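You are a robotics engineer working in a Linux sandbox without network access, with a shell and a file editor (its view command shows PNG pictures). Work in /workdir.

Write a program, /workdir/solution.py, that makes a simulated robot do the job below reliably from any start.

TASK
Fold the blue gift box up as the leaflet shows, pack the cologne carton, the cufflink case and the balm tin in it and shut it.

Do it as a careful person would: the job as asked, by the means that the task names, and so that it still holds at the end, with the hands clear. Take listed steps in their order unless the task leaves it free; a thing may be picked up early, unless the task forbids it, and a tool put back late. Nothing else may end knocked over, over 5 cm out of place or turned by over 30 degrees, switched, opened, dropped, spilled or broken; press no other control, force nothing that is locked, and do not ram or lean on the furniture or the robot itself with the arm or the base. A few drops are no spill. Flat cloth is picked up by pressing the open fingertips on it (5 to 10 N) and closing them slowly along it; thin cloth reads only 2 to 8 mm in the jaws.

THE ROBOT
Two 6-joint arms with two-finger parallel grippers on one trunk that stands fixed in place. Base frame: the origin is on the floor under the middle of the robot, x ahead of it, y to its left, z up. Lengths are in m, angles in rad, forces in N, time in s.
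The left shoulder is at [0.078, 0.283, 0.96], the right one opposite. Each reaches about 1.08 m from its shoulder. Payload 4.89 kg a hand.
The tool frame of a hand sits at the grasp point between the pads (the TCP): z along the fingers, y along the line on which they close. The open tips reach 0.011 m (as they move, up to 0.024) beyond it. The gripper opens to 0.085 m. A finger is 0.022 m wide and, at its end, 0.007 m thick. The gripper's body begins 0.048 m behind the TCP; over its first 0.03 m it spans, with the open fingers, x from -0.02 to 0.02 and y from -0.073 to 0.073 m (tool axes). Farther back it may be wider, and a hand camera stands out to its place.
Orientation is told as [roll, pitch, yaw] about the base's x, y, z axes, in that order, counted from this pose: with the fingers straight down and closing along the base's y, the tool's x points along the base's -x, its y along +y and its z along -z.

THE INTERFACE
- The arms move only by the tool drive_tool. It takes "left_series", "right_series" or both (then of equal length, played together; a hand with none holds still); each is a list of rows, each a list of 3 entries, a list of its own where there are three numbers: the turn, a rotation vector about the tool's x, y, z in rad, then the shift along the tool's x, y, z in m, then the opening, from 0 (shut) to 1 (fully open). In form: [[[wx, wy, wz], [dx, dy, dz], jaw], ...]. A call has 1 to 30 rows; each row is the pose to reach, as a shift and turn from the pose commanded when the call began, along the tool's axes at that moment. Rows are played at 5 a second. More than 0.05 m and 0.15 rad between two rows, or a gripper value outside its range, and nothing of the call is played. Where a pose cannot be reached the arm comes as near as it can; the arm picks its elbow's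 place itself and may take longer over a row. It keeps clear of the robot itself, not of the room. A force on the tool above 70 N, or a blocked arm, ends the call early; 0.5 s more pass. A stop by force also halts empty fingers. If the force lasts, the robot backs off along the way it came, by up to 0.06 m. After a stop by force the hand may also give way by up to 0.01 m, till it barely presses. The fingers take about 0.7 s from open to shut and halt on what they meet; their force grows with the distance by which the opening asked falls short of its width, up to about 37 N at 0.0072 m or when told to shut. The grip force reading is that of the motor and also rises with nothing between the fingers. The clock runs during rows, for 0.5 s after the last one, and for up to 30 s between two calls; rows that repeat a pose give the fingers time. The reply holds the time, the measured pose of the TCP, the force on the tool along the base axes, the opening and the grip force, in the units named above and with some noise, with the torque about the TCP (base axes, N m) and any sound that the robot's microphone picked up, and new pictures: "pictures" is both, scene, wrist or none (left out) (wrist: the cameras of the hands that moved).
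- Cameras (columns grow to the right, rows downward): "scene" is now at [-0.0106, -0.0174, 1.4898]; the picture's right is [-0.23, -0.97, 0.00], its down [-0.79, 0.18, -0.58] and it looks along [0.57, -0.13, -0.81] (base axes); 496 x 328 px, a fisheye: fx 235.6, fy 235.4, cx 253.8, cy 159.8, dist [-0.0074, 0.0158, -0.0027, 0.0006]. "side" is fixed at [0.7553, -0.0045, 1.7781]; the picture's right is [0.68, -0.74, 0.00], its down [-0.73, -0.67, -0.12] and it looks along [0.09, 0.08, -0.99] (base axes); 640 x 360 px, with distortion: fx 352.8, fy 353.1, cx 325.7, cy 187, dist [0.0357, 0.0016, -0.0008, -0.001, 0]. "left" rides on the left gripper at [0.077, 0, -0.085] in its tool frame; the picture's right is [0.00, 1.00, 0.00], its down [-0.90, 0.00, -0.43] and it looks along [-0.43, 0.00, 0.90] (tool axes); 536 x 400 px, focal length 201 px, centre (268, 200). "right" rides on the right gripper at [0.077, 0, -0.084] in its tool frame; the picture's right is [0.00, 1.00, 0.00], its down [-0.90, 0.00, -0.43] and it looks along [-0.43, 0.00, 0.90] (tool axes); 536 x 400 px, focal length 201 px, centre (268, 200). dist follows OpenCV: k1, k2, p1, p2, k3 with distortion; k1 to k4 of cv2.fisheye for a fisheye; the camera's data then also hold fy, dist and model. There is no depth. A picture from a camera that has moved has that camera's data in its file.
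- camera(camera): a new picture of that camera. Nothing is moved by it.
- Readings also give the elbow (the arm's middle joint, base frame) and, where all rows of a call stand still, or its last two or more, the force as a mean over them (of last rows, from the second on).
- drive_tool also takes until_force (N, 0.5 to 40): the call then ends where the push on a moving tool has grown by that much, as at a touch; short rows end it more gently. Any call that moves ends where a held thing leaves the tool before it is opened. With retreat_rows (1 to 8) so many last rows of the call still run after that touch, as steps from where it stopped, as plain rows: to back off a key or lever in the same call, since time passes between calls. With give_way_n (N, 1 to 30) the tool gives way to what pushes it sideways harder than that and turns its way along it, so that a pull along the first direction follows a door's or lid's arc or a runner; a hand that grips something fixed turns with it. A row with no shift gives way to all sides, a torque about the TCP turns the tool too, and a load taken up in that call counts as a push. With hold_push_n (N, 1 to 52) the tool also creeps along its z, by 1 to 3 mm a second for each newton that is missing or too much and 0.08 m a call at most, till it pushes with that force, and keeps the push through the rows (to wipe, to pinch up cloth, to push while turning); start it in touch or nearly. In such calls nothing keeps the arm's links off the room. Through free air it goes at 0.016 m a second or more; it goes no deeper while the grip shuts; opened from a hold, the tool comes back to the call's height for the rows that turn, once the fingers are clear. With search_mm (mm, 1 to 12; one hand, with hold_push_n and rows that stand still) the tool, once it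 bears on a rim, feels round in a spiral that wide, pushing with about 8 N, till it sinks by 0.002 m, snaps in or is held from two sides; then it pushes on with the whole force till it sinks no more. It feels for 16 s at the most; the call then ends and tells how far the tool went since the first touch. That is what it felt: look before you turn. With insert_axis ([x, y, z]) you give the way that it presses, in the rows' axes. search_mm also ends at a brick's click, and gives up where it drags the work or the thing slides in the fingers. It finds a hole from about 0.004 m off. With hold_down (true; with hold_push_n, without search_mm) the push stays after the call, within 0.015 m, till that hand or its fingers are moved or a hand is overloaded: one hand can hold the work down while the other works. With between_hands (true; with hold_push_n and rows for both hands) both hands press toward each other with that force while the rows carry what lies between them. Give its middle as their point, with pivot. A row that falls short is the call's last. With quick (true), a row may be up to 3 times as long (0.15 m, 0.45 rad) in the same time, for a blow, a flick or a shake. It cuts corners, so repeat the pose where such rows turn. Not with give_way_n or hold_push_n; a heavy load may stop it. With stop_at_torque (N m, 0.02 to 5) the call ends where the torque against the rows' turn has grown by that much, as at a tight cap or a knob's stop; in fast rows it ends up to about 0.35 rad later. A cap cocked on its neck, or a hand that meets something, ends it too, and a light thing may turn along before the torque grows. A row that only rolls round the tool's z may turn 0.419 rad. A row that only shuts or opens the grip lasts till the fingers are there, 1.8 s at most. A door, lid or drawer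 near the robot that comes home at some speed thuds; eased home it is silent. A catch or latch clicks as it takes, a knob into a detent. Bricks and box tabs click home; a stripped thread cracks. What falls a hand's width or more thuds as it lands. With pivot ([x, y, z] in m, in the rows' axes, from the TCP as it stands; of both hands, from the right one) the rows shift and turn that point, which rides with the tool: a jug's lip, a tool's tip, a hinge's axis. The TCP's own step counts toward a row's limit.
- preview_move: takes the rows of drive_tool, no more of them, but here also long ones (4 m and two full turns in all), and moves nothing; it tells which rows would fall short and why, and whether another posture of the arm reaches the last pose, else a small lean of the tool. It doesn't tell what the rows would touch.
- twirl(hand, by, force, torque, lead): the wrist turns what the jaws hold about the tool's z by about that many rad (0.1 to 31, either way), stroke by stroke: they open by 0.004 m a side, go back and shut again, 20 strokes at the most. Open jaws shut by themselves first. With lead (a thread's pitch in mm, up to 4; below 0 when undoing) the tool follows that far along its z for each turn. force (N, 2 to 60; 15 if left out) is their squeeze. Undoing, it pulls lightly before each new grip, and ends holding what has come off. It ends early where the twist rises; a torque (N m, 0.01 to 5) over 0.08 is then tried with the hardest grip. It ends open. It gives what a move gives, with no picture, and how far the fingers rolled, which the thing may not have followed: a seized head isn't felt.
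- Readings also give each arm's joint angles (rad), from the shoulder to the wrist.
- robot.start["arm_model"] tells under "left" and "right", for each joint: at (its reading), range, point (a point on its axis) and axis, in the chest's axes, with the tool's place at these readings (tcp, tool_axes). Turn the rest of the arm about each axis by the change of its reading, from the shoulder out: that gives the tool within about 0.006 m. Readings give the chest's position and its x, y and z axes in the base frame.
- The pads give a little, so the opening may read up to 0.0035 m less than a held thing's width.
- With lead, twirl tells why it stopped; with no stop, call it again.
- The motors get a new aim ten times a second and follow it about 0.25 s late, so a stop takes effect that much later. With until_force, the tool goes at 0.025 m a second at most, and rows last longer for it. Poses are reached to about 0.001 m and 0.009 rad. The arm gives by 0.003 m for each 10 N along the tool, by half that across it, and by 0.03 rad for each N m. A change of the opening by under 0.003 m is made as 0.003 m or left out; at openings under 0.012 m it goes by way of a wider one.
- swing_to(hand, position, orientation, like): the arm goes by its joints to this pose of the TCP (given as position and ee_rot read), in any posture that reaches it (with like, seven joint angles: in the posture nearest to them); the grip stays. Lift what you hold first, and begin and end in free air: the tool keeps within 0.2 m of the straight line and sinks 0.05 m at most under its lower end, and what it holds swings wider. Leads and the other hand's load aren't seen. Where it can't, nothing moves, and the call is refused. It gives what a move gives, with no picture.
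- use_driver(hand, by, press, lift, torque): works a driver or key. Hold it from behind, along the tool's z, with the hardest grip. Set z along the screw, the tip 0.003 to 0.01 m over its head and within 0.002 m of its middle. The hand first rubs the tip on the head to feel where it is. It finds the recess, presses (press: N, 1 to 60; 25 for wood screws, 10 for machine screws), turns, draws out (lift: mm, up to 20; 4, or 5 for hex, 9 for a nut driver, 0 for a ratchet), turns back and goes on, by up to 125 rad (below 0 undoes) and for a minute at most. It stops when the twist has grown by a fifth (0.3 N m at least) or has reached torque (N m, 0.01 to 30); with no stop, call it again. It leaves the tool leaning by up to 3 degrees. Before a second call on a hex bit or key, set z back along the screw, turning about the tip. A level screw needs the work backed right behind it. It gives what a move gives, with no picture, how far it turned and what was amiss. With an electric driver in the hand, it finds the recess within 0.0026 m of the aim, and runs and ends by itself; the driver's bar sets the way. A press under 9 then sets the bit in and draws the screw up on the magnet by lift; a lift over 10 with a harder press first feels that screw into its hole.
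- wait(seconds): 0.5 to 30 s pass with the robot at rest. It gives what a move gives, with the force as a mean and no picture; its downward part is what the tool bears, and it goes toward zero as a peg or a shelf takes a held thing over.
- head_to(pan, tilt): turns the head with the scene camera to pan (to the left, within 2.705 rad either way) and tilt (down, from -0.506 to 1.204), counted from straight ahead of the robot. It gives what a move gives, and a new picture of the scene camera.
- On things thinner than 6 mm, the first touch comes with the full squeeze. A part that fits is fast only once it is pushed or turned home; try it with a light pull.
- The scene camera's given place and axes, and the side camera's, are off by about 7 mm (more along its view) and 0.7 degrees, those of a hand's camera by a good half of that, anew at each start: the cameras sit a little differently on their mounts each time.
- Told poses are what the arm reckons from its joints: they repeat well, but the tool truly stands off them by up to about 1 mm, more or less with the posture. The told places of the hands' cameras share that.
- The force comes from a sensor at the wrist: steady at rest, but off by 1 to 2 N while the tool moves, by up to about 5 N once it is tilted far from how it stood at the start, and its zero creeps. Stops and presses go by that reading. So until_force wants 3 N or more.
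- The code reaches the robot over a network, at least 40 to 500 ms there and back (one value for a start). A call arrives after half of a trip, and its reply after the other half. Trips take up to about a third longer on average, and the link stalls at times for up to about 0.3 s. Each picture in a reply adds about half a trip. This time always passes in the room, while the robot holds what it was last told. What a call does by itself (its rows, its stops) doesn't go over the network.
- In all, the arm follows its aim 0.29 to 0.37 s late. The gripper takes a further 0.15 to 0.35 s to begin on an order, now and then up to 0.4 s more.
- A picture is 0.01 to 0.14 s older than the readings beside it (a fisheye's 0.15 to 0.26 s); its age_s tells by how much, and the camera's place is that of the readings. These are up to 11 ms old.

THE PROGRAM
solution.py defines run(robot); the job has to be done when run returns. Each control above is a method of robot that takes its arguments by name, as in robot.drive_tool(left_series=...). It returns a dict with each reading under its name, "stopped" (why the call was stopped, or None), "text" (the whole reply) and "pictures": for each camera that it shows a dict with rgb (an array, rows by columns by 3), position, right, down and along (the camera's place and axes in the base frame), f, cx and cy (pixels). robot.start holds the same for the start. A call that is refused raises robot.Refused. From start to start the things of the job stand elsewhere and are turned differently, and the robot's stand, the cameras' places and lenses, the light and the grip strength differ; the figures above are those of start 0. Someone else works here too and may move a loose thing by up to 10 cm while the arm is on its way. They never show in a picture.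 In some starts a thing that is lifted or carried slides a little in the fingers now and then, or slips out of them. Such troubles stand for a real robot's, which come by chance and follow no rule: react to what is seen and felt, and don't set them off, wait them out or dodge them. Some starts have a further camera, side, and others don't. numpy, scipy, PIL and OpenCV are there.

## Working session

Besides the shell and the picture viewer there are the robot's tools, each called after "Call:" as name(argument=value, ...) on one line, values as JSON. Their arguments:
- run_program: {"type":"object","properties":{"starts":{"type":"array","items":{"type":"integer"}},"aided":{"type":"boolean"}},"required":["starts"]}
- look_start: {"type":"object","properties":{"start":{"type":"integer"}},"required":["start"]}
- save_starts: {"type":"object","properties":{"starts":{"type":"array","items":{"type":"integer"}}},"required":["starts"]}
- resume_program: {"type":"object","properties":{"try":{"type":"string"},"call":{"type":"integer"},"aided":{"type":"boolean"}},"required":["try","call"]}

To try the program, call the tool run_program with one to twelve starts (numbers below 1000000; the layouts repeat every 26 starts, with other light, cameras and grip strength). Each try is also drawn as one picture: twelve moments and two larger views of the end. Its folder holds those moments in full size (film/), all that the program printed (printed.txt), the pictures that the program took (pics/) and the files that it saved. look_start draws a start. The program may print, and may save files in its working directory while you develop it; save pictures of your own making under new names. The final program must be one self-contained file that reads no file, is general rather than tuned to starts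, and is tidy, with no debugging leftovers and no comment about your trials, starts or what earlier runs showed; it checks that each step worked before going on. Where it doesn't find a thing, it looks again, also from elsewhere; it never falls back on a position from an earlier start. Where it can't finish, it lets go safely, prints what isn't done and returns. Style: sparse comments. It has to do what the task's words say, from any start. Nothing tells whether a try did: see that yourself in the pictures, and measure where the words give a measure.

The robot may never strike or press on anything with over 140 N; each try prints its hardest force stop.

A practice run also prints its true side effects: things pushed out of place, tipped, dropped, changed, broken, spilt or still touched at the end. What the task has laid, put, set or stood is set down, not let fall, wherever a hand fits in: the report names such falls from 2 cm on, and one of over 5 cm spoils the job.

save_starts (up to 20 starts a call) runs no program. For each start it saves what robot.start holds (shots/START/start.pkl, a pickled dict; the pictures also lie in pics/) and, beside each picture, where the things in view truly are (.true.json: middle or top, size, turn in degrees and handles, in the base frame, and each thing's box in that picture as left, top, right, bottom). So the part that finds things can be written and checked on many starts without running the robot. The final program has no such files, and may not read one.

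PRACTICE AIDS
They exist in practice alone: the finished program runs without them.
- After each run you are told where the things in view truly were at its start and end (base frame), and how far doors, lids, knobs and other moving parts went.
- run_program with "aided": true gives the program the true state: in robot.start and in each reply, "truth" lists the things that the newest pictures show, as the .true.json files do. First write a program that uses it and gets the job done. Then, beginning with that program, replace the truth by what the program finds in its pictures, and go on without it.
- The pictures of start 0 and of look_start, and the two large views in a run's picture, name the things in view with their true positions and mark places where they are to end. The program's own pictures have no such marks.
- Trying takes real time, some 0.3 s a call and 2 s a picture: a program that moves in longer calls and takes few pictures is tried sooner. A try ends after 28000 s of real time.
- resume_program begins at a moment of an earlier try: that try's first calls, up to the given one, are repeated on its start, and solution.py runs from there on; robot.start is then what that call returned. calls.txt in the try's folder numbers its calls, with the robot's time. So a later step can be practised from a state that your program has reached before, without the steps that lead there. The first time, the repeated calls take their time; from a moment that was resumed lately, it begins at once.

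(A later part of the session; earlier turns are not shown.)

```bash
cd /workdir; wc -l src/*; cat src/mk; cat src/a_base.py
```

```text
  253 src/a_base.py
  145 src/b_box.py
  290 src/c_see.py
  296 src/d_plan.py
  241 src/e_job.py
  367 src/f_do.py
    2 src/m.py
    2 src/mk
   28 src/t_survey.py
   91 src/z_dev.py
 1715 total
#!/bin/sh
cd /workdir/src; cat a_base.py b_box.py c_see.py d_plan.py e_job.py f_do.py z_dev.py ${1:-m.py} > ../solution.py; python3 -m py_compile ../solution.py
"""Folds the blue gift box as its leaflet shows, packs the three gifts and shuts the lid."""
import itertools

import cv2
import numpy as np
from scipy.optimize import least_squares, minimize
from scipy.spatial import cKDTree
from scipy.spatial.transform import Rotation

LEFT, RIGHT = HANDS = ('left', 'right')
OTHER = {LEFT: RIGHT, RIGHT: LEFT}
OUTWARD = {LEFT: 1, RIGHT: -1}
EX, EY, EZ = np.eye(3)
FULL_OPENING = .085
rad = np.radians


class Trouble(Exception):
    """A step did not go as it should."""


def rot(vector):
    return Rotation.from_rotvec(vector).as_matrix()


def unit(v):
    return v / np.maximum(np.linalg.norm(v, axis=-1, keepdims=True), 1e-9)


def sin(degrees):
    return np.sin(rad(degrees))


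def cos(degrees):
    return np.cos(rad(degrees))


def wrap(angle, period=2 * np.pi):
    return (angle + period / 2) % period - period / 2


def turned(xy, angle):
    x, y = np.moveaxis(np.asarray(xy, float), -1, 0)
    return np.stack([x * np.cos(angle) - y * np.sin(angle), x * np.sin(angle) + y * np.cos(angle)], -1)


# A place is [x, y, z, yaw]: a level frame, such as that of the box.
# A pose is [fingertip x, y, z, lean toward x, lean toward y, heading, opening].
# At heading 0 the hand's camera is on the -x side and the jaws close along y.

def pose(tip, lean=(0, 0), heading=0, opening=0.):
    return np.r_[tip, rad(lean), rad(heading), opening]


def points_at(place, points):
    points = np.asarray(points, float)
    return np.concatenate([turned(points[..., :2], place[3]), points[..., 2:]], -1) + place[:points.shape[-1]]


def points_in(place, points):
    points = np.asarray(points, float) - place[:np.shape(points)[-1]]
    return np.concatenate([turned(points[..., :2], -place[3]), points[..., 2:]], -1)


def poses_at(place, poses):
    poses = np.array(poses, float)
    poses[..., :3] = points_at(place, poses[..., :3])
    poses[..., 3:5] = turned(poses[..., 3:5], place[3])
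    poses[..., 5] += place[3]
    return poses


def shifted(at, by=0., opening=None):
    return np.r_[at[:3] + by, at[3:6], at[6] if opening is None else opening]


def tool_axes(poses):
    zero = np.zeros_like(poses[..., 0])
    tilt = rot(np.stack([-poses[..., 4], poses[..., 3], zero], -1))
    return tilt @ rot(np.stack([zero, zero, poses[..., 5]], -1)) * [-1, 1, -1]


def finger_reach(opening):
    return np.interp(opening / FULL_OPENING, [0, .25, .5, .75, 1], [.024, .0235, .0215, .0175, .011])


def tool_frame(poses):
    axes = tool_axes(poses)
    return poses[..., :3] - axes[..., 2] * finger_reach(poses[..., 6])[..., None], axes


def steps_through(keys, pace=.04):
    rows = [np.asarray(keys[0], float)]
    for key in keys[1:]:
        d = key - rows[-1]
        turn = np.linalg.norm(d[3:5]) + abs(d[5])
        count = int(max(1, np.ceil((np.linalg.norm(d[:3]) + .024 * turn) / pace - 1e-6), np.ceil(turn / .14)))
        rows += list(np.linspace(rows[-1], key, count + 1)[1:])
    return np.array(rows[1:])


class Arm:
    """An arm in its elbow-up posture, covered with balls."""
    UPPER, FORE, OFFSET, WRIST, TOOL = .425, .392, .134, .1, .242
    LINKS = [(.055, 6), (.062, 3), (.042, 8), (.043, 4), (.043, 3), (.043, 2)]
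    # x, y, z in the tool frame, radius, share of the opening added to y, share of the fingers' reach added to z
    HAND = np.array(
        [(0, 0, z, .041, 0, 0) for z in (-.085, -.115, -.145, -.18)]
        + [(.081, 0, -.095, .029, 0, 0), (.055, 0, -.12, .02, 0, 0), (-.042, 0, -.12, .02, 0, 0)]
        + [(0, s * y, z, r, s * wide, long) for y, z, r, wide, long in [
            (.047, -.066, .019, .125, 0), (.036, -.068, .017, .275, 1), (.016, -.05, .017, .5, 1),
            (.003, -.028, .011, .5, 1), (.002, -.01, .01, .5, 1)] for s in (-1, 1)])
    RADII = np.r_[np.repeat(*zip(*LINKS)), HAND[:, 3]]

    def __init__(self, hand, poses):
        poses = np.atleast_2d(poses)
        tcp, axes = tool_frame(poses)
        along = axes[..., 2]
        shoulder = np.array([.06, .42 * OUTWARD[hand], .96])
        flange = tcp - along * self.TOOL
        x, y, _ = (flange - shoulder).T
        pan = np.arctan2(y, x) + OUTWARD[hand] * np.arcsin(np.minimum(1, self.OFFSET / np.hypot(x, y)))
        out = np.c_[np.cos(pan), np.sin(pan), 0 * pan]
        side = np.cross(EZ, out)
        inward = -OUTWARD[hand] * side
        pitch_axis = np.cross(along, side)
        bend = np.linalg.norm(pitch_axis, axis=1)
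        pitch_axis = unit(pitch_axis)
        wrist = flange - self.WRIST * pitch_axis
        fore_end = wrist - .127 * inward
        u, v = ((fore_end - shoulder) * out).sum(1), fore_end[:, 2] - shoulder[2]
        span = np.hypot(u, v)
        lift = np.arctan2(v, u) + np.arccos(np.clip(
            (self.UPPER ** 2 + span ** 2 - self.FORE ** 2) / (2 * self.UPPER * span), -1, 1))
        elbow = shoulder + self.UPPER * (out * np.cos(lift)[:, None] + EZ * np.sin(lift)[:, None])
        roll = np.arctan2((np.cross(axes[..., 0], pitch_axis) * along).sum(1), -(axes[..., 0] * pitch_axis).sum(1))
        self.slack = np.min([self.UPPER + self.FORE - .008 - span, span - .25, (bend - .35) * .2,
                             (2.95 - abs(roll)) * .1, (3.2 - abs(poses[:, 5] - pan)) * .1], 0)
        links = [(shoulder + .138 * inward, elbow + .138 * inward), (elbow, elbow + .14 * inward),
                 (elbow, fore_end), (fore_end - .02 * inward, wrist), (wrist - .01 * pitch_axis, flange),
                 (flange - .02 * along, flange + .03 * along)]
        opening = poses[:, 6, None]
        hand_balls = np.stack([self.HAND[:, 0] + 0 * opening, self.HAND[:, 1] + self.HAND[:, 4] * opening,
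                               self.HAND[:, 2] + self.HAND[:, 5] * finger_reach(opening)], -1)
        self.balls = np.concatenate([np.linspace(a, b, n, axis=1) for (a, b), (_, n) in zip(links, self.LINKS)]
                                    + [tcp[:, None] + hand_balls @ axes.transpose(0, 2, 1)], 1)

    def gap_to_arm(self, other):
        a, b = self.balls, other.balls
        square = (a * a).sum(2)[:, :, None] + (b * b).sum(2)[:, None] - 2 * a @ b.transpose(0, 2, 1)
        return (np.sqrt(np.maximum(square, 0)) - self.RADII[:, None] - self.RADII).min((1, 2))

    def gap_to_things(self, things):
        if things is None:
            return np.ones(len(self.balls))
        return (things.query(self.balls, distance_upper_bound=.11)[0] - self.RADII).min(1).clip(max=.048)

    def gap_to_table(self, height):
        return (self.balls[:, :-4, 2] - self.RADII[:-4]).min(1) - height


class Rig:
    """Moves the hands through poses and keeps track of what they were last told."""

    def __init__(self, robot):
        self.robot = robot
        self.reading = robot.start
        self.pose = {}
        self.obstacles = None
        self.clicks = 0
        for hand in HANDS:
            self.pose[hand] = self.measured(hand, min(FULL_OPENING, self.width(hand)))

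    def width(self, hand):
        return self.reading[hand + '_grip_width']

    def force(self, hand):
        return np.array(self.reading.get(hand + '_mean force', self.reading[hand + '_contact_force']))

    def measured(self, hand, opening=None):
        opening = self.pose[hand][6] if opening is None else opening
        turn = Rotation.from_euler('xyz', self.reading[hand + '_ee_rot']).as_matrix()
        up = turn[:, 2]
        lean = unit(up[:2]) * np.arccos(min(1., up[2]))
        level = rot([lean[1], -lean[0], 0]) @ turn
        before = self.pose[hand][5] if hand in self.pose else 0
        heading = before + wrap(np.arctan2(level[1, 0], level[0, 0]) - before)
        return np.r_[self.reading[hand + '_position'] - up * finger_reach(opening), lean, heading, opening]

    def room(self, hand, rows):
        """The least margin of reach, to the other arm and to the obstacles over these poses."""
        arm = Arm(hand, rows)
        other = Arm(OTHER[hand], self.pose[OTHER[hand]])
        return np.min([arm.slack + .01, arm.gap_to_arm(other), arm.gap_to_things(self.obstacles)], 0)

    def move(self, hand, *keys, pace=.04, still=0, **options):
        """Goes through the keys; False if the call was stopped before their end."""
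        rows = steps_through([self.pose[hand], *keys], pace)
        room = self.room(hand, np.vstack([self.pose[hand], rows]))
        if room.min() < min(0, room[0]) - .004:
            raise Trouble(f'the {hand} arm has no room for its move')
        return self.play(hand, np.vstack([rows] + [rows[-1]] * still), **options)

    def play(self, hand, rows, pictures=None, **options):
        for start in range(0, len(rows), 30):
            part = rows[start:start + 30]
            here, axes = tool_frame(self.pose[hand])
            tcps, turns = tool_frame(part)
            series = [[turn.tolist(), shift.tolist(), float(np.clip(opening / FULL_OPENING, 0, 1))]
                      for turn, shift, opening in
                      zip(Rotation.from_matrix(axes.T @ turns).as_rotvec(), (tcps - here) @ axes, part[:, 6])]
            if pictures and start + 30 >= len(rows):
                options['pictures'] = pictures
            self.note(self.robot.drive_tool(**{hand + '_series': series}, **options))
            self.pose[hand] = part[-1].copy()
            now, load = self.measured(hand), np.linalg.norm(self.force(hand))
            off = now - self.pose[hand]
            if self.reading['stopped']:
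                for each in HANDS:
                    self.pose[each] = self.measured(each)
                return False
            if np.linalg.norm(off[:3]) > .005 + .0008 * load or np.linalg.norm(off[3:6]) > .08:
                self.pose[hand] = now
                return False
        return True

    def must(self, hand, *keys, **options):
        if not self.move(hand, *keys, **options):
            raise Trouble(f'the {hand} hand was held up on its way')

    def feel(self, hand, way, force, limit, free=None):
        """Creeps that way till the hand pushes with about that force; gives the push that it came to."""
        free = self.force(hand) if free is None else free
        while True:
            push = (free - self.force(hand)) @ way
            if push > .8 * force or limit < 1e-4:
                return push
            step = min(limit, max(.001, (force - max(push, 0)) * .0003))
            self.must(hand, shifted(self.pose[hand], way * step), still=2)
            limit -= step

    def settle(self, hand):
        """In free air, takes the measured pose for the commanded one if they have drifted apart."""
        off = self.measured(hand) - self.pose[hand]
        if np.linalg.norm(off[:3]) > .0015 or np.linalg.norm(off[3:6]) > .015:
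            self.pose[hand] += off

    def wait(self, seconds):
        self.note(self.robot.wait(seconds=seconds))

    def note(self, reading):
        self.reading = reading
        self.clicks += sum(line.count('click') for line in reading['text'].split('\n') if line.startswith('heard'))
```

```bash
cd /workdir; cat src/b_box.py
```

```text
CARD = .003
HINGE = CARD / 2
SIDE_X, WALL_Y, EAR_Y, WING_X, LID_Y, FLAP_Y = .0914, .064, .0606, .087, .1171, .2349


def rectangle(x0, x1, y0, y1):
    return [(x0, y0), (x1, y0), (x1, y1), (x0, y1)]


def blank_panels():
    """For each panel: its parent, a point of its crease, its way out from there and its outline, in mm."""
    panels = {
        'base': (None, (0, 64), (0, -1), rectangle(-91.4, 91.4, -64, 64)),
        'front': ('base', (0, -64), (0, -1), rectangle(-93, 93, -117.2, -64)),
        'top': ('front', (0, -117.2), (0, -1), rectangle(-89, 89, -124, -117.2)),
        'inner': ('top', (0, -124), (0, -1), [(-86, -174.9), (86, -174.9), (88, -124), (-88, -124)]),
        'back': ('base', (0, 64), (0, 1), rectangle(-91.5, 91.5, 64, 117.1)),
        'lid': ('back', (0, 117.1), (0, 1), rectangle(-88, 88, 117.1, 234.9)),
        'flap': ('lid', (0, 234.9), (0, 1), [(-82, 234.9), (82, 234.9), (71, 279.5), (-71, 279.5)])}
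    ear = np.array([(95, 60.6), (142.5, 60.6), (142.5, 101), (132.5, 120.6), (95, 120.6)])
    wing = np.array([(87, 124.5), (95, 126), (104, 130.5), (114, 141), (123, 156), (131.8, 173), (131.8, 211),
                     (87, 228)])
    for s in (-1, 1):
        panels['side', s] = ('base', (s * 91.4, 0), (s, 0), rectangle(s * 91.4, s * 144.3, -60.8, 60.8))
        panels['wing', s] = ('lid', (s * 87, 0), (s, 0), wing * [s, 1])
        for end in (-1, 1):
            panels['ear', s, end] = (('side', s), (0, end * 60.6), (0, end), ear * [s, end])
    return panels


def prism(outline, height, corners=8):
    outline = [np.array(p, float) for p in outline]
    while len(outline) < corners:
        k = np.argmax(np.linalg.norm(np.roll(outline, -1, 0) - outline, axis=1))
        outline.insert(k + 1, (outline[k] + outline[(k + 1) % len(outline)]) / 2)
    return np.array([[(*p, z) for p in outline] for z in (0, height)])


class Thing:
    """Convex prisms at a place. Its paint is what its colour map reads on their bottoms, tops and sides."""
    paint = (1, 1, 1)

    def __init__(self, name, colour, prisms):
        self.name, self.colour, self.own = name, colour, np.array(prisms)
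        self.place = None
        self.angles = {}

    def shape(self, angles):
        return self.own

    def prisms(self, place=None, angles=None):
        return points_at(self.place if place is None else place, self.shape({**self.angles, **(angles or {})}))

    def cloud(self, place=None, angles=None, spacing=.012):
        """Points all over the upper faces and round the lower outlines."""
        points = []
        for low, high in self.prisms(place, angles):
            middle = high.mean(0)
            rings = int(np.linalg.norm(high - middle, axis=1).max() / spacing) + 2
            for ring in [low] + [middle + (high - middle) * share for share in np.linspace(0, 1, rings)]:
                for a, b in zip(ring, np.roll(ring, -1, 0)):
                    points.append(np.linspace(a, b, int(np.linalg.norm(b - a) / spacing) + 1, endpoint=False))
        return np.vstack(points)


class Box(Thing):
    """Angles are in degrees from flat. That of the base tilts the tray and leaves the back wall where it is."""
    PANELS = blank_panels()
    paint = (1, 1, 0)

    def __init__(self):
        super().__init__('box', 'blue', [prism(np.array(p[3]) / 1000, CARD) for p in self.PANELS.values()])
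        self.angles = dict.fromkeys(self.PANELS, 0.)

    def shape(self, angles):
        angles = {**angles, 'back': angles['back'] + angles['base']}
        axes = np.array([(way[1], -way[0], 0) for _, _, way, _ in self.PANELS.values()])
        turns = rot(axes * rad([angles[name] for name in self.PANELS])[:, None])
        frames, prisms = {None: (np.eye(3), np.zeros(3))}, []
        for (name, (parent, crease, _, _)), own, turn in zip(self.PANELS.items(), self.own, turns):
            crease = np.array([crease[0] / 1000, crease[1] / 1000, HINGE])
            above, shift = frames[parent]
            frames[name] = above @ turn, shift + above @ (crease - turn @ crease)
            prisms.append(own @ frames[name][0].T + frames[name][1])
        return np.array(prisms)

    def parts(self, names):
        """Marks these panels and all that hangs on them."""
        marked = {None: False}
        for name, (parent, *_) in self.PANELS.items():
            marked[name] = name in names or marked[parent]
        return np.array([marked[name] for name in self.PANELS])


class Gift(Thing):
    """Lies with its length along its own x; the jaws take it across."""

    def __init__(self, name, colour, size, paint=(1, 1, 1), round_=False):
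        self.round, self.paint, self.placed = round_, paint, False
        super().__init__(name, colour, [])
        self.lay(size)

    def lay(self, size):
        self.size = self.length, self.width, self.height = size
        outline = (turned([self.width / 2, 0], np.arange(16) * np.pi / 8) if self.round
                   else rectangle(-self.length / 2, self.length / 2, -self.width / 2, self.width / 2))
        self.own = prism(outline, self.height, 4)[None]

    def lays(self):
        """The sizes and turns that it may be mistaken for: it can also lie on its narrow side."""
        if self.round:
            return [(self.size, 0)]
        return [(self.size, 0), (self.size, np.pi / 2), ((self.length, self.height, self.width), 0)]


class Leaflet(Thing):
    """A sheet that leans back along its own y from its foot at the origin."""
    WIDTH, DEPTH, HEIGHT = .42, .193, .265
    paint = (1, 1, 0)

    def __init__(self):
        sheet = prism(rectangle(-self.WIDTH / 2, self.WIDTH / 2, 0, np.hypot(self.DEPTH, self.HEIGHT)), .001, 4)
        super().__init__('leaflet', 'white', [sheet @ rot(EX * np.arctan2(self.HEIGHT, self.DEPTH)).T])


def cast(prisms, origin, rays):
    """For each ray: how far it goes, which prism it meets, and where: bottom 0, top 1, side 2, nowhere -1."""
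    far, which, kind = np.full(len(rays), np.inf), np.full(len(rays), -1), np.full(len(rays), -1)
    for index, (low, high) in enumerate(prisms):
        middle = (low + high).mean(0) / 2
        size, distance = np.linalg.norm(high - middle, axis=1).max(), np.linalg.norm(middle - origin)
        near = np.flatnonzero(rays @ (middle - origin) > np.sqrt(max(0, distance ** 2 - size ** 2)) - 1e-3)
        up = unit(high[0] - low[0])
        normals = np.vstack([-up, up, unit(np.cross(np.roll(low, -1, 0) - low, up))])
        anchors = np.vstack([low[0], high[0], low])
        normals *= np.sign(((anchors - middle) * normals).sum(1))[:, None]
        slope = rays[near] @ normals.T + 1e-12
        reach = ((anchors - origin) * normals).sum(1) / slope
        entry = np.where(slope < 0, reach, 0)
        first = entry.max(1)
        hit = (first < np.where(slope > 0, reach, np.inf).min(1)) & (first < far[near])
        far[near[hit]], which[near[hit]], kind[near[hit]] = first[hit], index, entry[hit].argmax(1).clip(max=2)
    return far, which, kind
```

```bash
cd /workdir; cat src/c_see.py
```

```text
def ramp(value, low, high):
    return np.clip((value - low) / (high - low), 0, 1)


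def sample(image, pixels, outside=0.):
    flat = np.nan_to_num(pixels).astype(np.float32).reshape(-1, 2)
    padded = np.resize(flat, (len(flat) // 512 + 1, 512, 2))
    values = cv2.remap(image, padded, None, cv2.INTER_LINEAR, borderValue=outside)
    return values.reshape(-1)[:len(flat)].reshape(pixels.shape[:-1])


def grid_about(centre, half, cell):
    """Level points, with y growing by rows and x by columns."""
    steps = np.arange(-round(half / cell), round(half / cell) + 1) * cell
    x, y = np.meshgrid(steps, steps)
    return np.stack([x, y, 0 * x], -1) + centre[:3]


class Camera:
    """What has been learnt of a camera: the error of its mount and how it sees the table's colour."""

    def __init__(self):
        self.mount = np.zeros(6)
        self.wood = np.array([.22, .28])


class View:
    def __init__(self, camera, picture, poses):
        self.camera, self.picture = camera, picture
        self.told_axes = np.array([picture[k] for k in ('right', 'down', 'along')]).T
        self.told_axes = Rotation.from_matrix(self.told_axes).as_matrix()
        self.focal = np.array([picture['f'], picture.get('fy', picture['f'])])
        self.centre = np.array([picture['cx'], picture['cy']])
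        self.off_axis = np.linspace(0, 1.45, 600)
        self.radius = np.tan(self.off_axis)
        if picture.get('model') == 'fisheye':
            self.radius = self.off_axis * np.polyval(np.r_[np.array(picture['dist'])[::-1], 1], self.off_axis ** 2)
        self.logs = np.log(picture['rgb'].astype(np.float32) + 8)
        self.maps = {}
        height, width = self.logs.shape[:2]
        self.coarse_rays = self.rays(np.stack(np.meshgrid(np.arange(1.5, width, 4), np.arange(1.5, height, 4)), -1))
        self.clear = np.ones((height, width), np.float32)
        for hand in HANDS:
            to_ball = Arm(hand, poses[hand]).balls[0] - self.position
            square = (to_ball ** 2).sum(1) - (Arm.RADII * 1.15) ** 2
            self.hide((self.coarse_rays @ to_ball[square > 0].T > np.sqrt(square[square > 0])).any(-1))

    def hide(self, coarse):
        mask = cv2.dilate(coarse.reshape(self.coarse_rays.shape[:2]).astype(np.float32), np.ones((3, 3)))
        self.clear *= 1 - cv2.resize(mask, self.clear.shape[::-1], interpolation=cv2.INTER_NEAREST)

    def hide_behind(self, thing):
        self.hide(cast(thing.prisms(), self.position, self.coarse_rays.reshape(-1, 3))[2] >= 0)

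    @property
    def position(self):
        return self.picture['position'] + self.told_axes @ self.camera.mount[:3]

    @property
    def axes(self):
        return self.told_axes @ rot(self.camera.mount[3:])

    def project(self, points):
        q = (points - self.position) @ self.axes
        angle = np.arctan2(np.hypot(q[..., 0], q[..., 1]), q[..., 2])
        return unit(q[..., :2]) * np.interp(angle, self.off_axis, self.radius, right=99)[..., None] * self.focal \
            + self.centre

    def rays(self, pixels):
        q = (pixels - self.centre) / self.focal
        angle = np.interp(np.linalg.norm(q, axis=-1), self.radius, self.off_axis)[..., None]
        return np.concatenate([unit(q) * np.sin(angle), np.cos(angle)], -1) @ self.axes.T

    def sees(self, pixels):
        return sample(self.clear, pixels) > .99

    def learn_colours(self, blue_points):
        pixels = self.project(blue_points)
        pixels = pixels[self.sees(pixels)]
        if len(pixels) > 50:
            r, g, b = (sample(self.logs[..., k], pixels) for k in range(3))
            self.camera.wood = np.array([np.median(r - g) + .56, np.median(g - b) + .6])
            self.maps.clear()

    def map(self, colour):
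        """About 1 on that colour and 0 on the table."""
        if not self.maps:
            r, g, b = np.moveaxis(self.logs, -1, 0)
            warm, yellow = r - g - self.camera.wood[0], g - b - self.camera.wood[1]
            blue = -(warm + yellow) / 1.16
            around = cv2.medianBlur(self.picture['rgb'][::4, ::4, 1].copy(), 21).astype(np.float32)
            bright = g - np.log(cv2.resize(around, g.shape[::-1]) + 8)
            tint = warm - yellow
            pale = ramp(blue, .08, .22) * ramp(blue, .75, .55) * ramp(abs(tint), .3, .18)
            self.maps = {
                'blue': blue, 'red': ramp(tint, .05, .65), 'green': ramp(-tint, .03, .42),
                'cream': np.maximum(pale * ramp(bright, -.05, .25), .6 * ramp(-tint, .1, .25)),
                'white': ramp(blue, .1, .35) * ramp(blue, .85, .65) * ramp(g - np.median(g), -.3, .1),
                'wood': ramp(abs(blue), .17, .07) * ramp(abs(tint), .16, .08) * ramp(g - np.median(g), -.6, -.3)}
            self.maps = {name: image.astype(np.float32) for name, image in self.maps.items()}
        return self.maps[colour]


def painted(thing, kind):
    return np.array([*thing.paint, 0.])[kind]


def search(thing, views, centre, half, yaws, cell, allowed=None):
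    """The place near the centre where the pictures best show the thing's faces and none of its colour round them."""
    own = thing.shape(thing.angles)
    middles = own[:, 1].mean(1, keepdims=True)
    shares = np.linspace(0, 1, 2 + 48 // own[:, 1, :, 0].size, endpoint=False)
    border = np.concatenate([own[:, 1] + (np.roll(own[:, 1], -1, 1) - own[:, 1]) * k for k in shares], 1)
    out = unit(border - middles)
    inner = np.concatenate([border - 1.5 * cell * out, (border + middles)[:, ::3] / 2], 1).reshape(-1, 3)
    outer = (border + 2.5 * cell * out).reshape(-1, 3)
    points = np.vstack([inner[::len(inner) // 150 + 1], outer])
    inside = np.arange(len(points)) < len(points) - len(outer)
    rim, size = int(np.linalg.norm(points[:, :2], axis=1).max() / cell) + 2, 2 * round(half / cell) + 1
    grid = grid_about(centre, (size // 2 + rim) * cell, cell)
    scores = np.zeros((len(yaws), size, size), np.float32)
    level = .7 if thing.colour == 'blue' else .5
    for view in views:
        evidence = (2 * ramp(view.map(thing.colour), level - .2, level + .2) - 1) * view.clear
        layers = {}
        for score, yaw in zip(scores, yaws):
            place = np.r_[centre[:3], yaw]
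            spots = points_at(place, points)
            looks = painted(thing, cast(thing.prisms(place), view.position, unit(spots - view.position))[2]) > .5
            cells = np.round((spots - centre[:3]) / cell).astype(int)
            for sign, chosen in ((1, inside & looks), (-1, ~inside & ~looks)):
                for i, j, k in cells[chosen & looks.any()]:
                    if k not in layers:
                        layers[k] = sample(evidence, view.project(grid + EZ * k * cell))
                    score += layers[k][rim + j:rim + j + size, rim + i:rim + i + size] * float(sign / 2 / chosen.sum())
    spots = grid[rim:-rim, rim:-rim]
    if allowed:
        scores[:, ~allowed(spots)] = -1
    best = np.unravel_index(scores.argmax(), scores.shape)
    return np.r_[spots[best[1:]], yaws[best[0]]], scores.max()


class Edges:
    """Points on the thing's edges that should show in a view, and where across them the picture has these edges."""
    ACROSS = np.arange(-3.75, 4, .5)
    BLUR = np.exp(-((ACROSS[:, None] - ACROSS) / 1.1) ** 2)
    BLUR /= BLUR.sum(0)

    def __init__(self, thing, view, reach, angles=None, parts=None):
        self.view = view
        prisms = thing.prisms(angles=angles)
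        index = np.arange(prisms.size // 3).reshape(prisms.shape[:3])
        index = index if parts is None else index[parts]
        a, b = np.r_[index.ravel(), index[:, 0].ravel()], np.r_[np.roll(index, -1, 2).ravel(), index[:, 1].ravel()]
        corners = prisms.reshape(-1, 3)
        spacing = 3 * np.linalg.norm(thing.place[:3] - view.position) / view.focal[0]
        counts = np.round(np.linalg.norm(corners[a] - corners[b], axis=1) / spacing).astype(int)
        self.a, self.b = np.repeat(a, counts), np.repeat(b, counts)
        self.share = np.concatenate([(np.arange(n) + .5) / max(n, 1) for n in counts])[:, None]
        points = self.points(prisms)
        pixels = view.project(points)
        along = unit(view.project(points + .001 * unit(corners[self.b] - corners[self.a])) - pixels)
        normal = along[:, ::-1] * [1, -1]

        def across(offsets):
            return pixels[keep, None] + normal[keep, None] * np.array(offsets)[:, None]

        keep = np.arange(len(points))
        keep = keep[view.sees(across([-4, 0, 4])).all(1)]
        far, _, kind = cast(prisms, view.position, view.rays(across([-.25, .25])).reshape(-1, 3))
        nearest = far.reshape(-1, 2).min(1) - np.linalg.norm(points[keep] - view.position, axis=1)
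        keep = keep[(np.ptp(painted(thing, kind).reshape(-1, 2), axis=1) > .5) & (nearest > -.006)]
        kind = cast(prisms, view.position, view.rays(across(self.ACROSS)).reshape(-1, 3))[2]
        model = painted(thing, kind).reshape(-1, len(self.ACROSS)) @ self.BLUR
        model -= model.mean(1, keepdims=True)
        shifts = np.arange(-reach - .5, reach + .6, .5)
        line = across(np.arange(shifts[0] + self.ACROSS[0], shifts[-1] + self.ACROSS[-1] + .1, .5))
        seen = np.mean([sample(view.map(thing.colour), line + k * along[keep, None]) for k in (-1, 0, 1)], 0)
        seen = np.lib.stride_tricks.sliding_window_view(seen, len(self.ACROSS), axis=1)
        match = 1 - (seen - model[:, None]).var(2) / model.var(1, keepdims=True)
        rows = np.arange(len(keep))
        peak = 1 + (match - .15 * abs(shifts) / reach)[:, 1:-1].argmax(1)
        before, top, after = (match[rows, peak + k] for k in (-1, 0, 1))
        shift = shifts[peak] + .5 * np.clip((after - before) / np.maximum(4 * top - 2 * before - 2 * after, 1e-6), -1, 1)
        good = (top > .45) & (seen[rows, peak].max(1) > (.75 if thing.colour == 'blue' else .5))
        strong = model.std(1) > .17
        self.expected, self.found = strong.sum(), (good & strong).sum()
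        good &= strong
        keep = keep[good]
        self.a, self.b, self.share, self.normal = self.a[keep], self.b[keep], self.share[keep], normal[keep]
        self.pixels = pixels[keep] + self.normal * shift[good, None]

    def points(self, prisms):
        corners = prisms.reshape(-1, 3)
        return corners[self.a] + (corners[self.b] - corners[self.a]) * self.share

    def misfit(self, prisms):
        return ((self.view.project(self.points(prisms)) - self.pixels) * self.normal).sum(1)


def fit(thing, views, angles=(), height=False, cameras=(), reaches=(8, 4, 2), still=False):
    """Moves the thing, the named creases and the cameras' mounts onto the edges; gives the share of edges found."""
    spread = np.r_[.03, .03, .03 if height else 1e-6, .3, [12] * len(angles), ([.004] * 3 + [.007] * 3) * len(cameras)]
    spread[:4] *= 1e-5 if still else 1
    prior = np.r_[thing.place, [thing.angles[name] for name in angles], np.zeros(6 * len(cameras))]

    def apply(x):
        values = prior + x * spread
        thing.place = values[:4]
        thing.angles.update(zip(angles, values[4:]))
        for camera, mount in zip(cameras, values[4 + len(angles):].reshape(-1, 6)):
            camera.mount = mount

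    def cost(x):
        apply(x)
        prisms = thing.prisms()
        off = np.concatenate([each.misfit(prisms) for each in edges]) / (reach / 3)
        return np.r_[np.sign(off) * np.sqrt(np.log1p(off ** 2)), x]

    x = np.r_[np.zeros(4 + len(angles)), np.ravel([camera.mount for camera in cameras])] / spread
    for reach in reaches:
        edges = [Edges(thing, view, reach) for view in views]
        x = least_squares(cost, x, ftol=1e-4, max_nfev=15).x
        apply(x)
    edges = [Edges(thing, view, 1.5) for view in views]
    return sum(each.found for each in edges) / max(20, sum(each.expected for each in edges))


def scan(box, views, panel):
    """Sets the crease to the angle at which most of the panel's edges are found."""
    def support(angle):
        edges = [Edges(box, view, 2.5, {panel: angle}, box.parts([panel])) for view in views]
        return sum(1.6 * each.found - .6 * each.expected for each in edges) - .03 * abs(angle - box.angles[panel])

    box.angles[panel] = max(np.arange(0., 126, 4), key=support)


def find_blank(box, views):
    tries = [search(box, views, np.array([.7, 0, height]), .55, rad(np.arange(0, 360, 6)), .01)
             for height in np.arange(.62, .87, .04)]
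    box.place, score = max(tries, key=lambda each: each[1])
    if score < .45:
        return False
    box.place = search(box, views, box.place, .05, box.place[3] + rad(np.arange(-6, 7, 2)), .004)[0]
    for view in views:
        view.learn_colours(box.cloud())
    return fit(box, views, height=True, reaches=(4, 3, 2)) > .5


class Table:
    """The rectangle that takes in the most wood and the least else."""

    def __init__(self, views, box):
        cell, half = .008, 90
        grid = grid_about(box.place, half * cell, cell)
        votes = 0
        for view in views:
            card = cv2.dilate(np.float32(sample(view.map('blue'), view.project(grid)) > .75), np.ones((3, 3)))
            votes = votes + sample((2 * view.map('wood') - 1) * view.clear, view.project(grid)) * (1 - card)
        votes = votes.clip(-.6, 1) * (np.linalg.norm(grid - box.place[:3], axis=2) < half * cell)
        best = -np.inf
        for yaw in rad(np.arange(0, 90, 1.)):
            place = np.r_[box.place[:3], yaw]
            turned_grid = points_at(place, grid_about(np.zeros(3), half * cell, cell))
            sums = cv2.integral(sample(votes, (turned_grid - grid[0, 0])[..., :2] / cell))
            limits = [[half - 15, half + 15], [half - 15, half + 15]]
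            for axis in (0, 1) * 3:
                low, high = limits[1 - axis]
                profile = sums[high] - sums[low] if axis == 0 else sums[:, high] - sums[:, low]
                limits[axis] = [profile[:half].argmin(), half + profile[half:].argmax()]
            score = profile[limits[1][1]] - profile[limits[1][0]]
            if score > best:
                best, self.place, self.limits = score, place, (np.array(limits) - half - .5) * cell
        self.wood = best * cell ** 2

    def depth(self, points):
        """How far inside the edges these points lie."""
        local = points_in(self.place, np.asarray(points)[..., :2])
        return np.minimum(local - self.limits[:, 0], self.limits[:, 1] - local).min(-1)


def find_leaflet(leaflet, views, centre):
    def beside_wood(spots):
        wood = np.max([sample(view.map('wood') * view.clear, view.project(spots)) for view in views], 0)
        return cv2.blur(wood, (9, 9)) > .2

    leaflet.place, score = search(leaflet, views, centre, .7, rad(np.arange(0, 360, 4)), .009, beside_wood)
    return score > .3 and fit(leaflet, views, reaches=(10, 5, 3)) > .4
```

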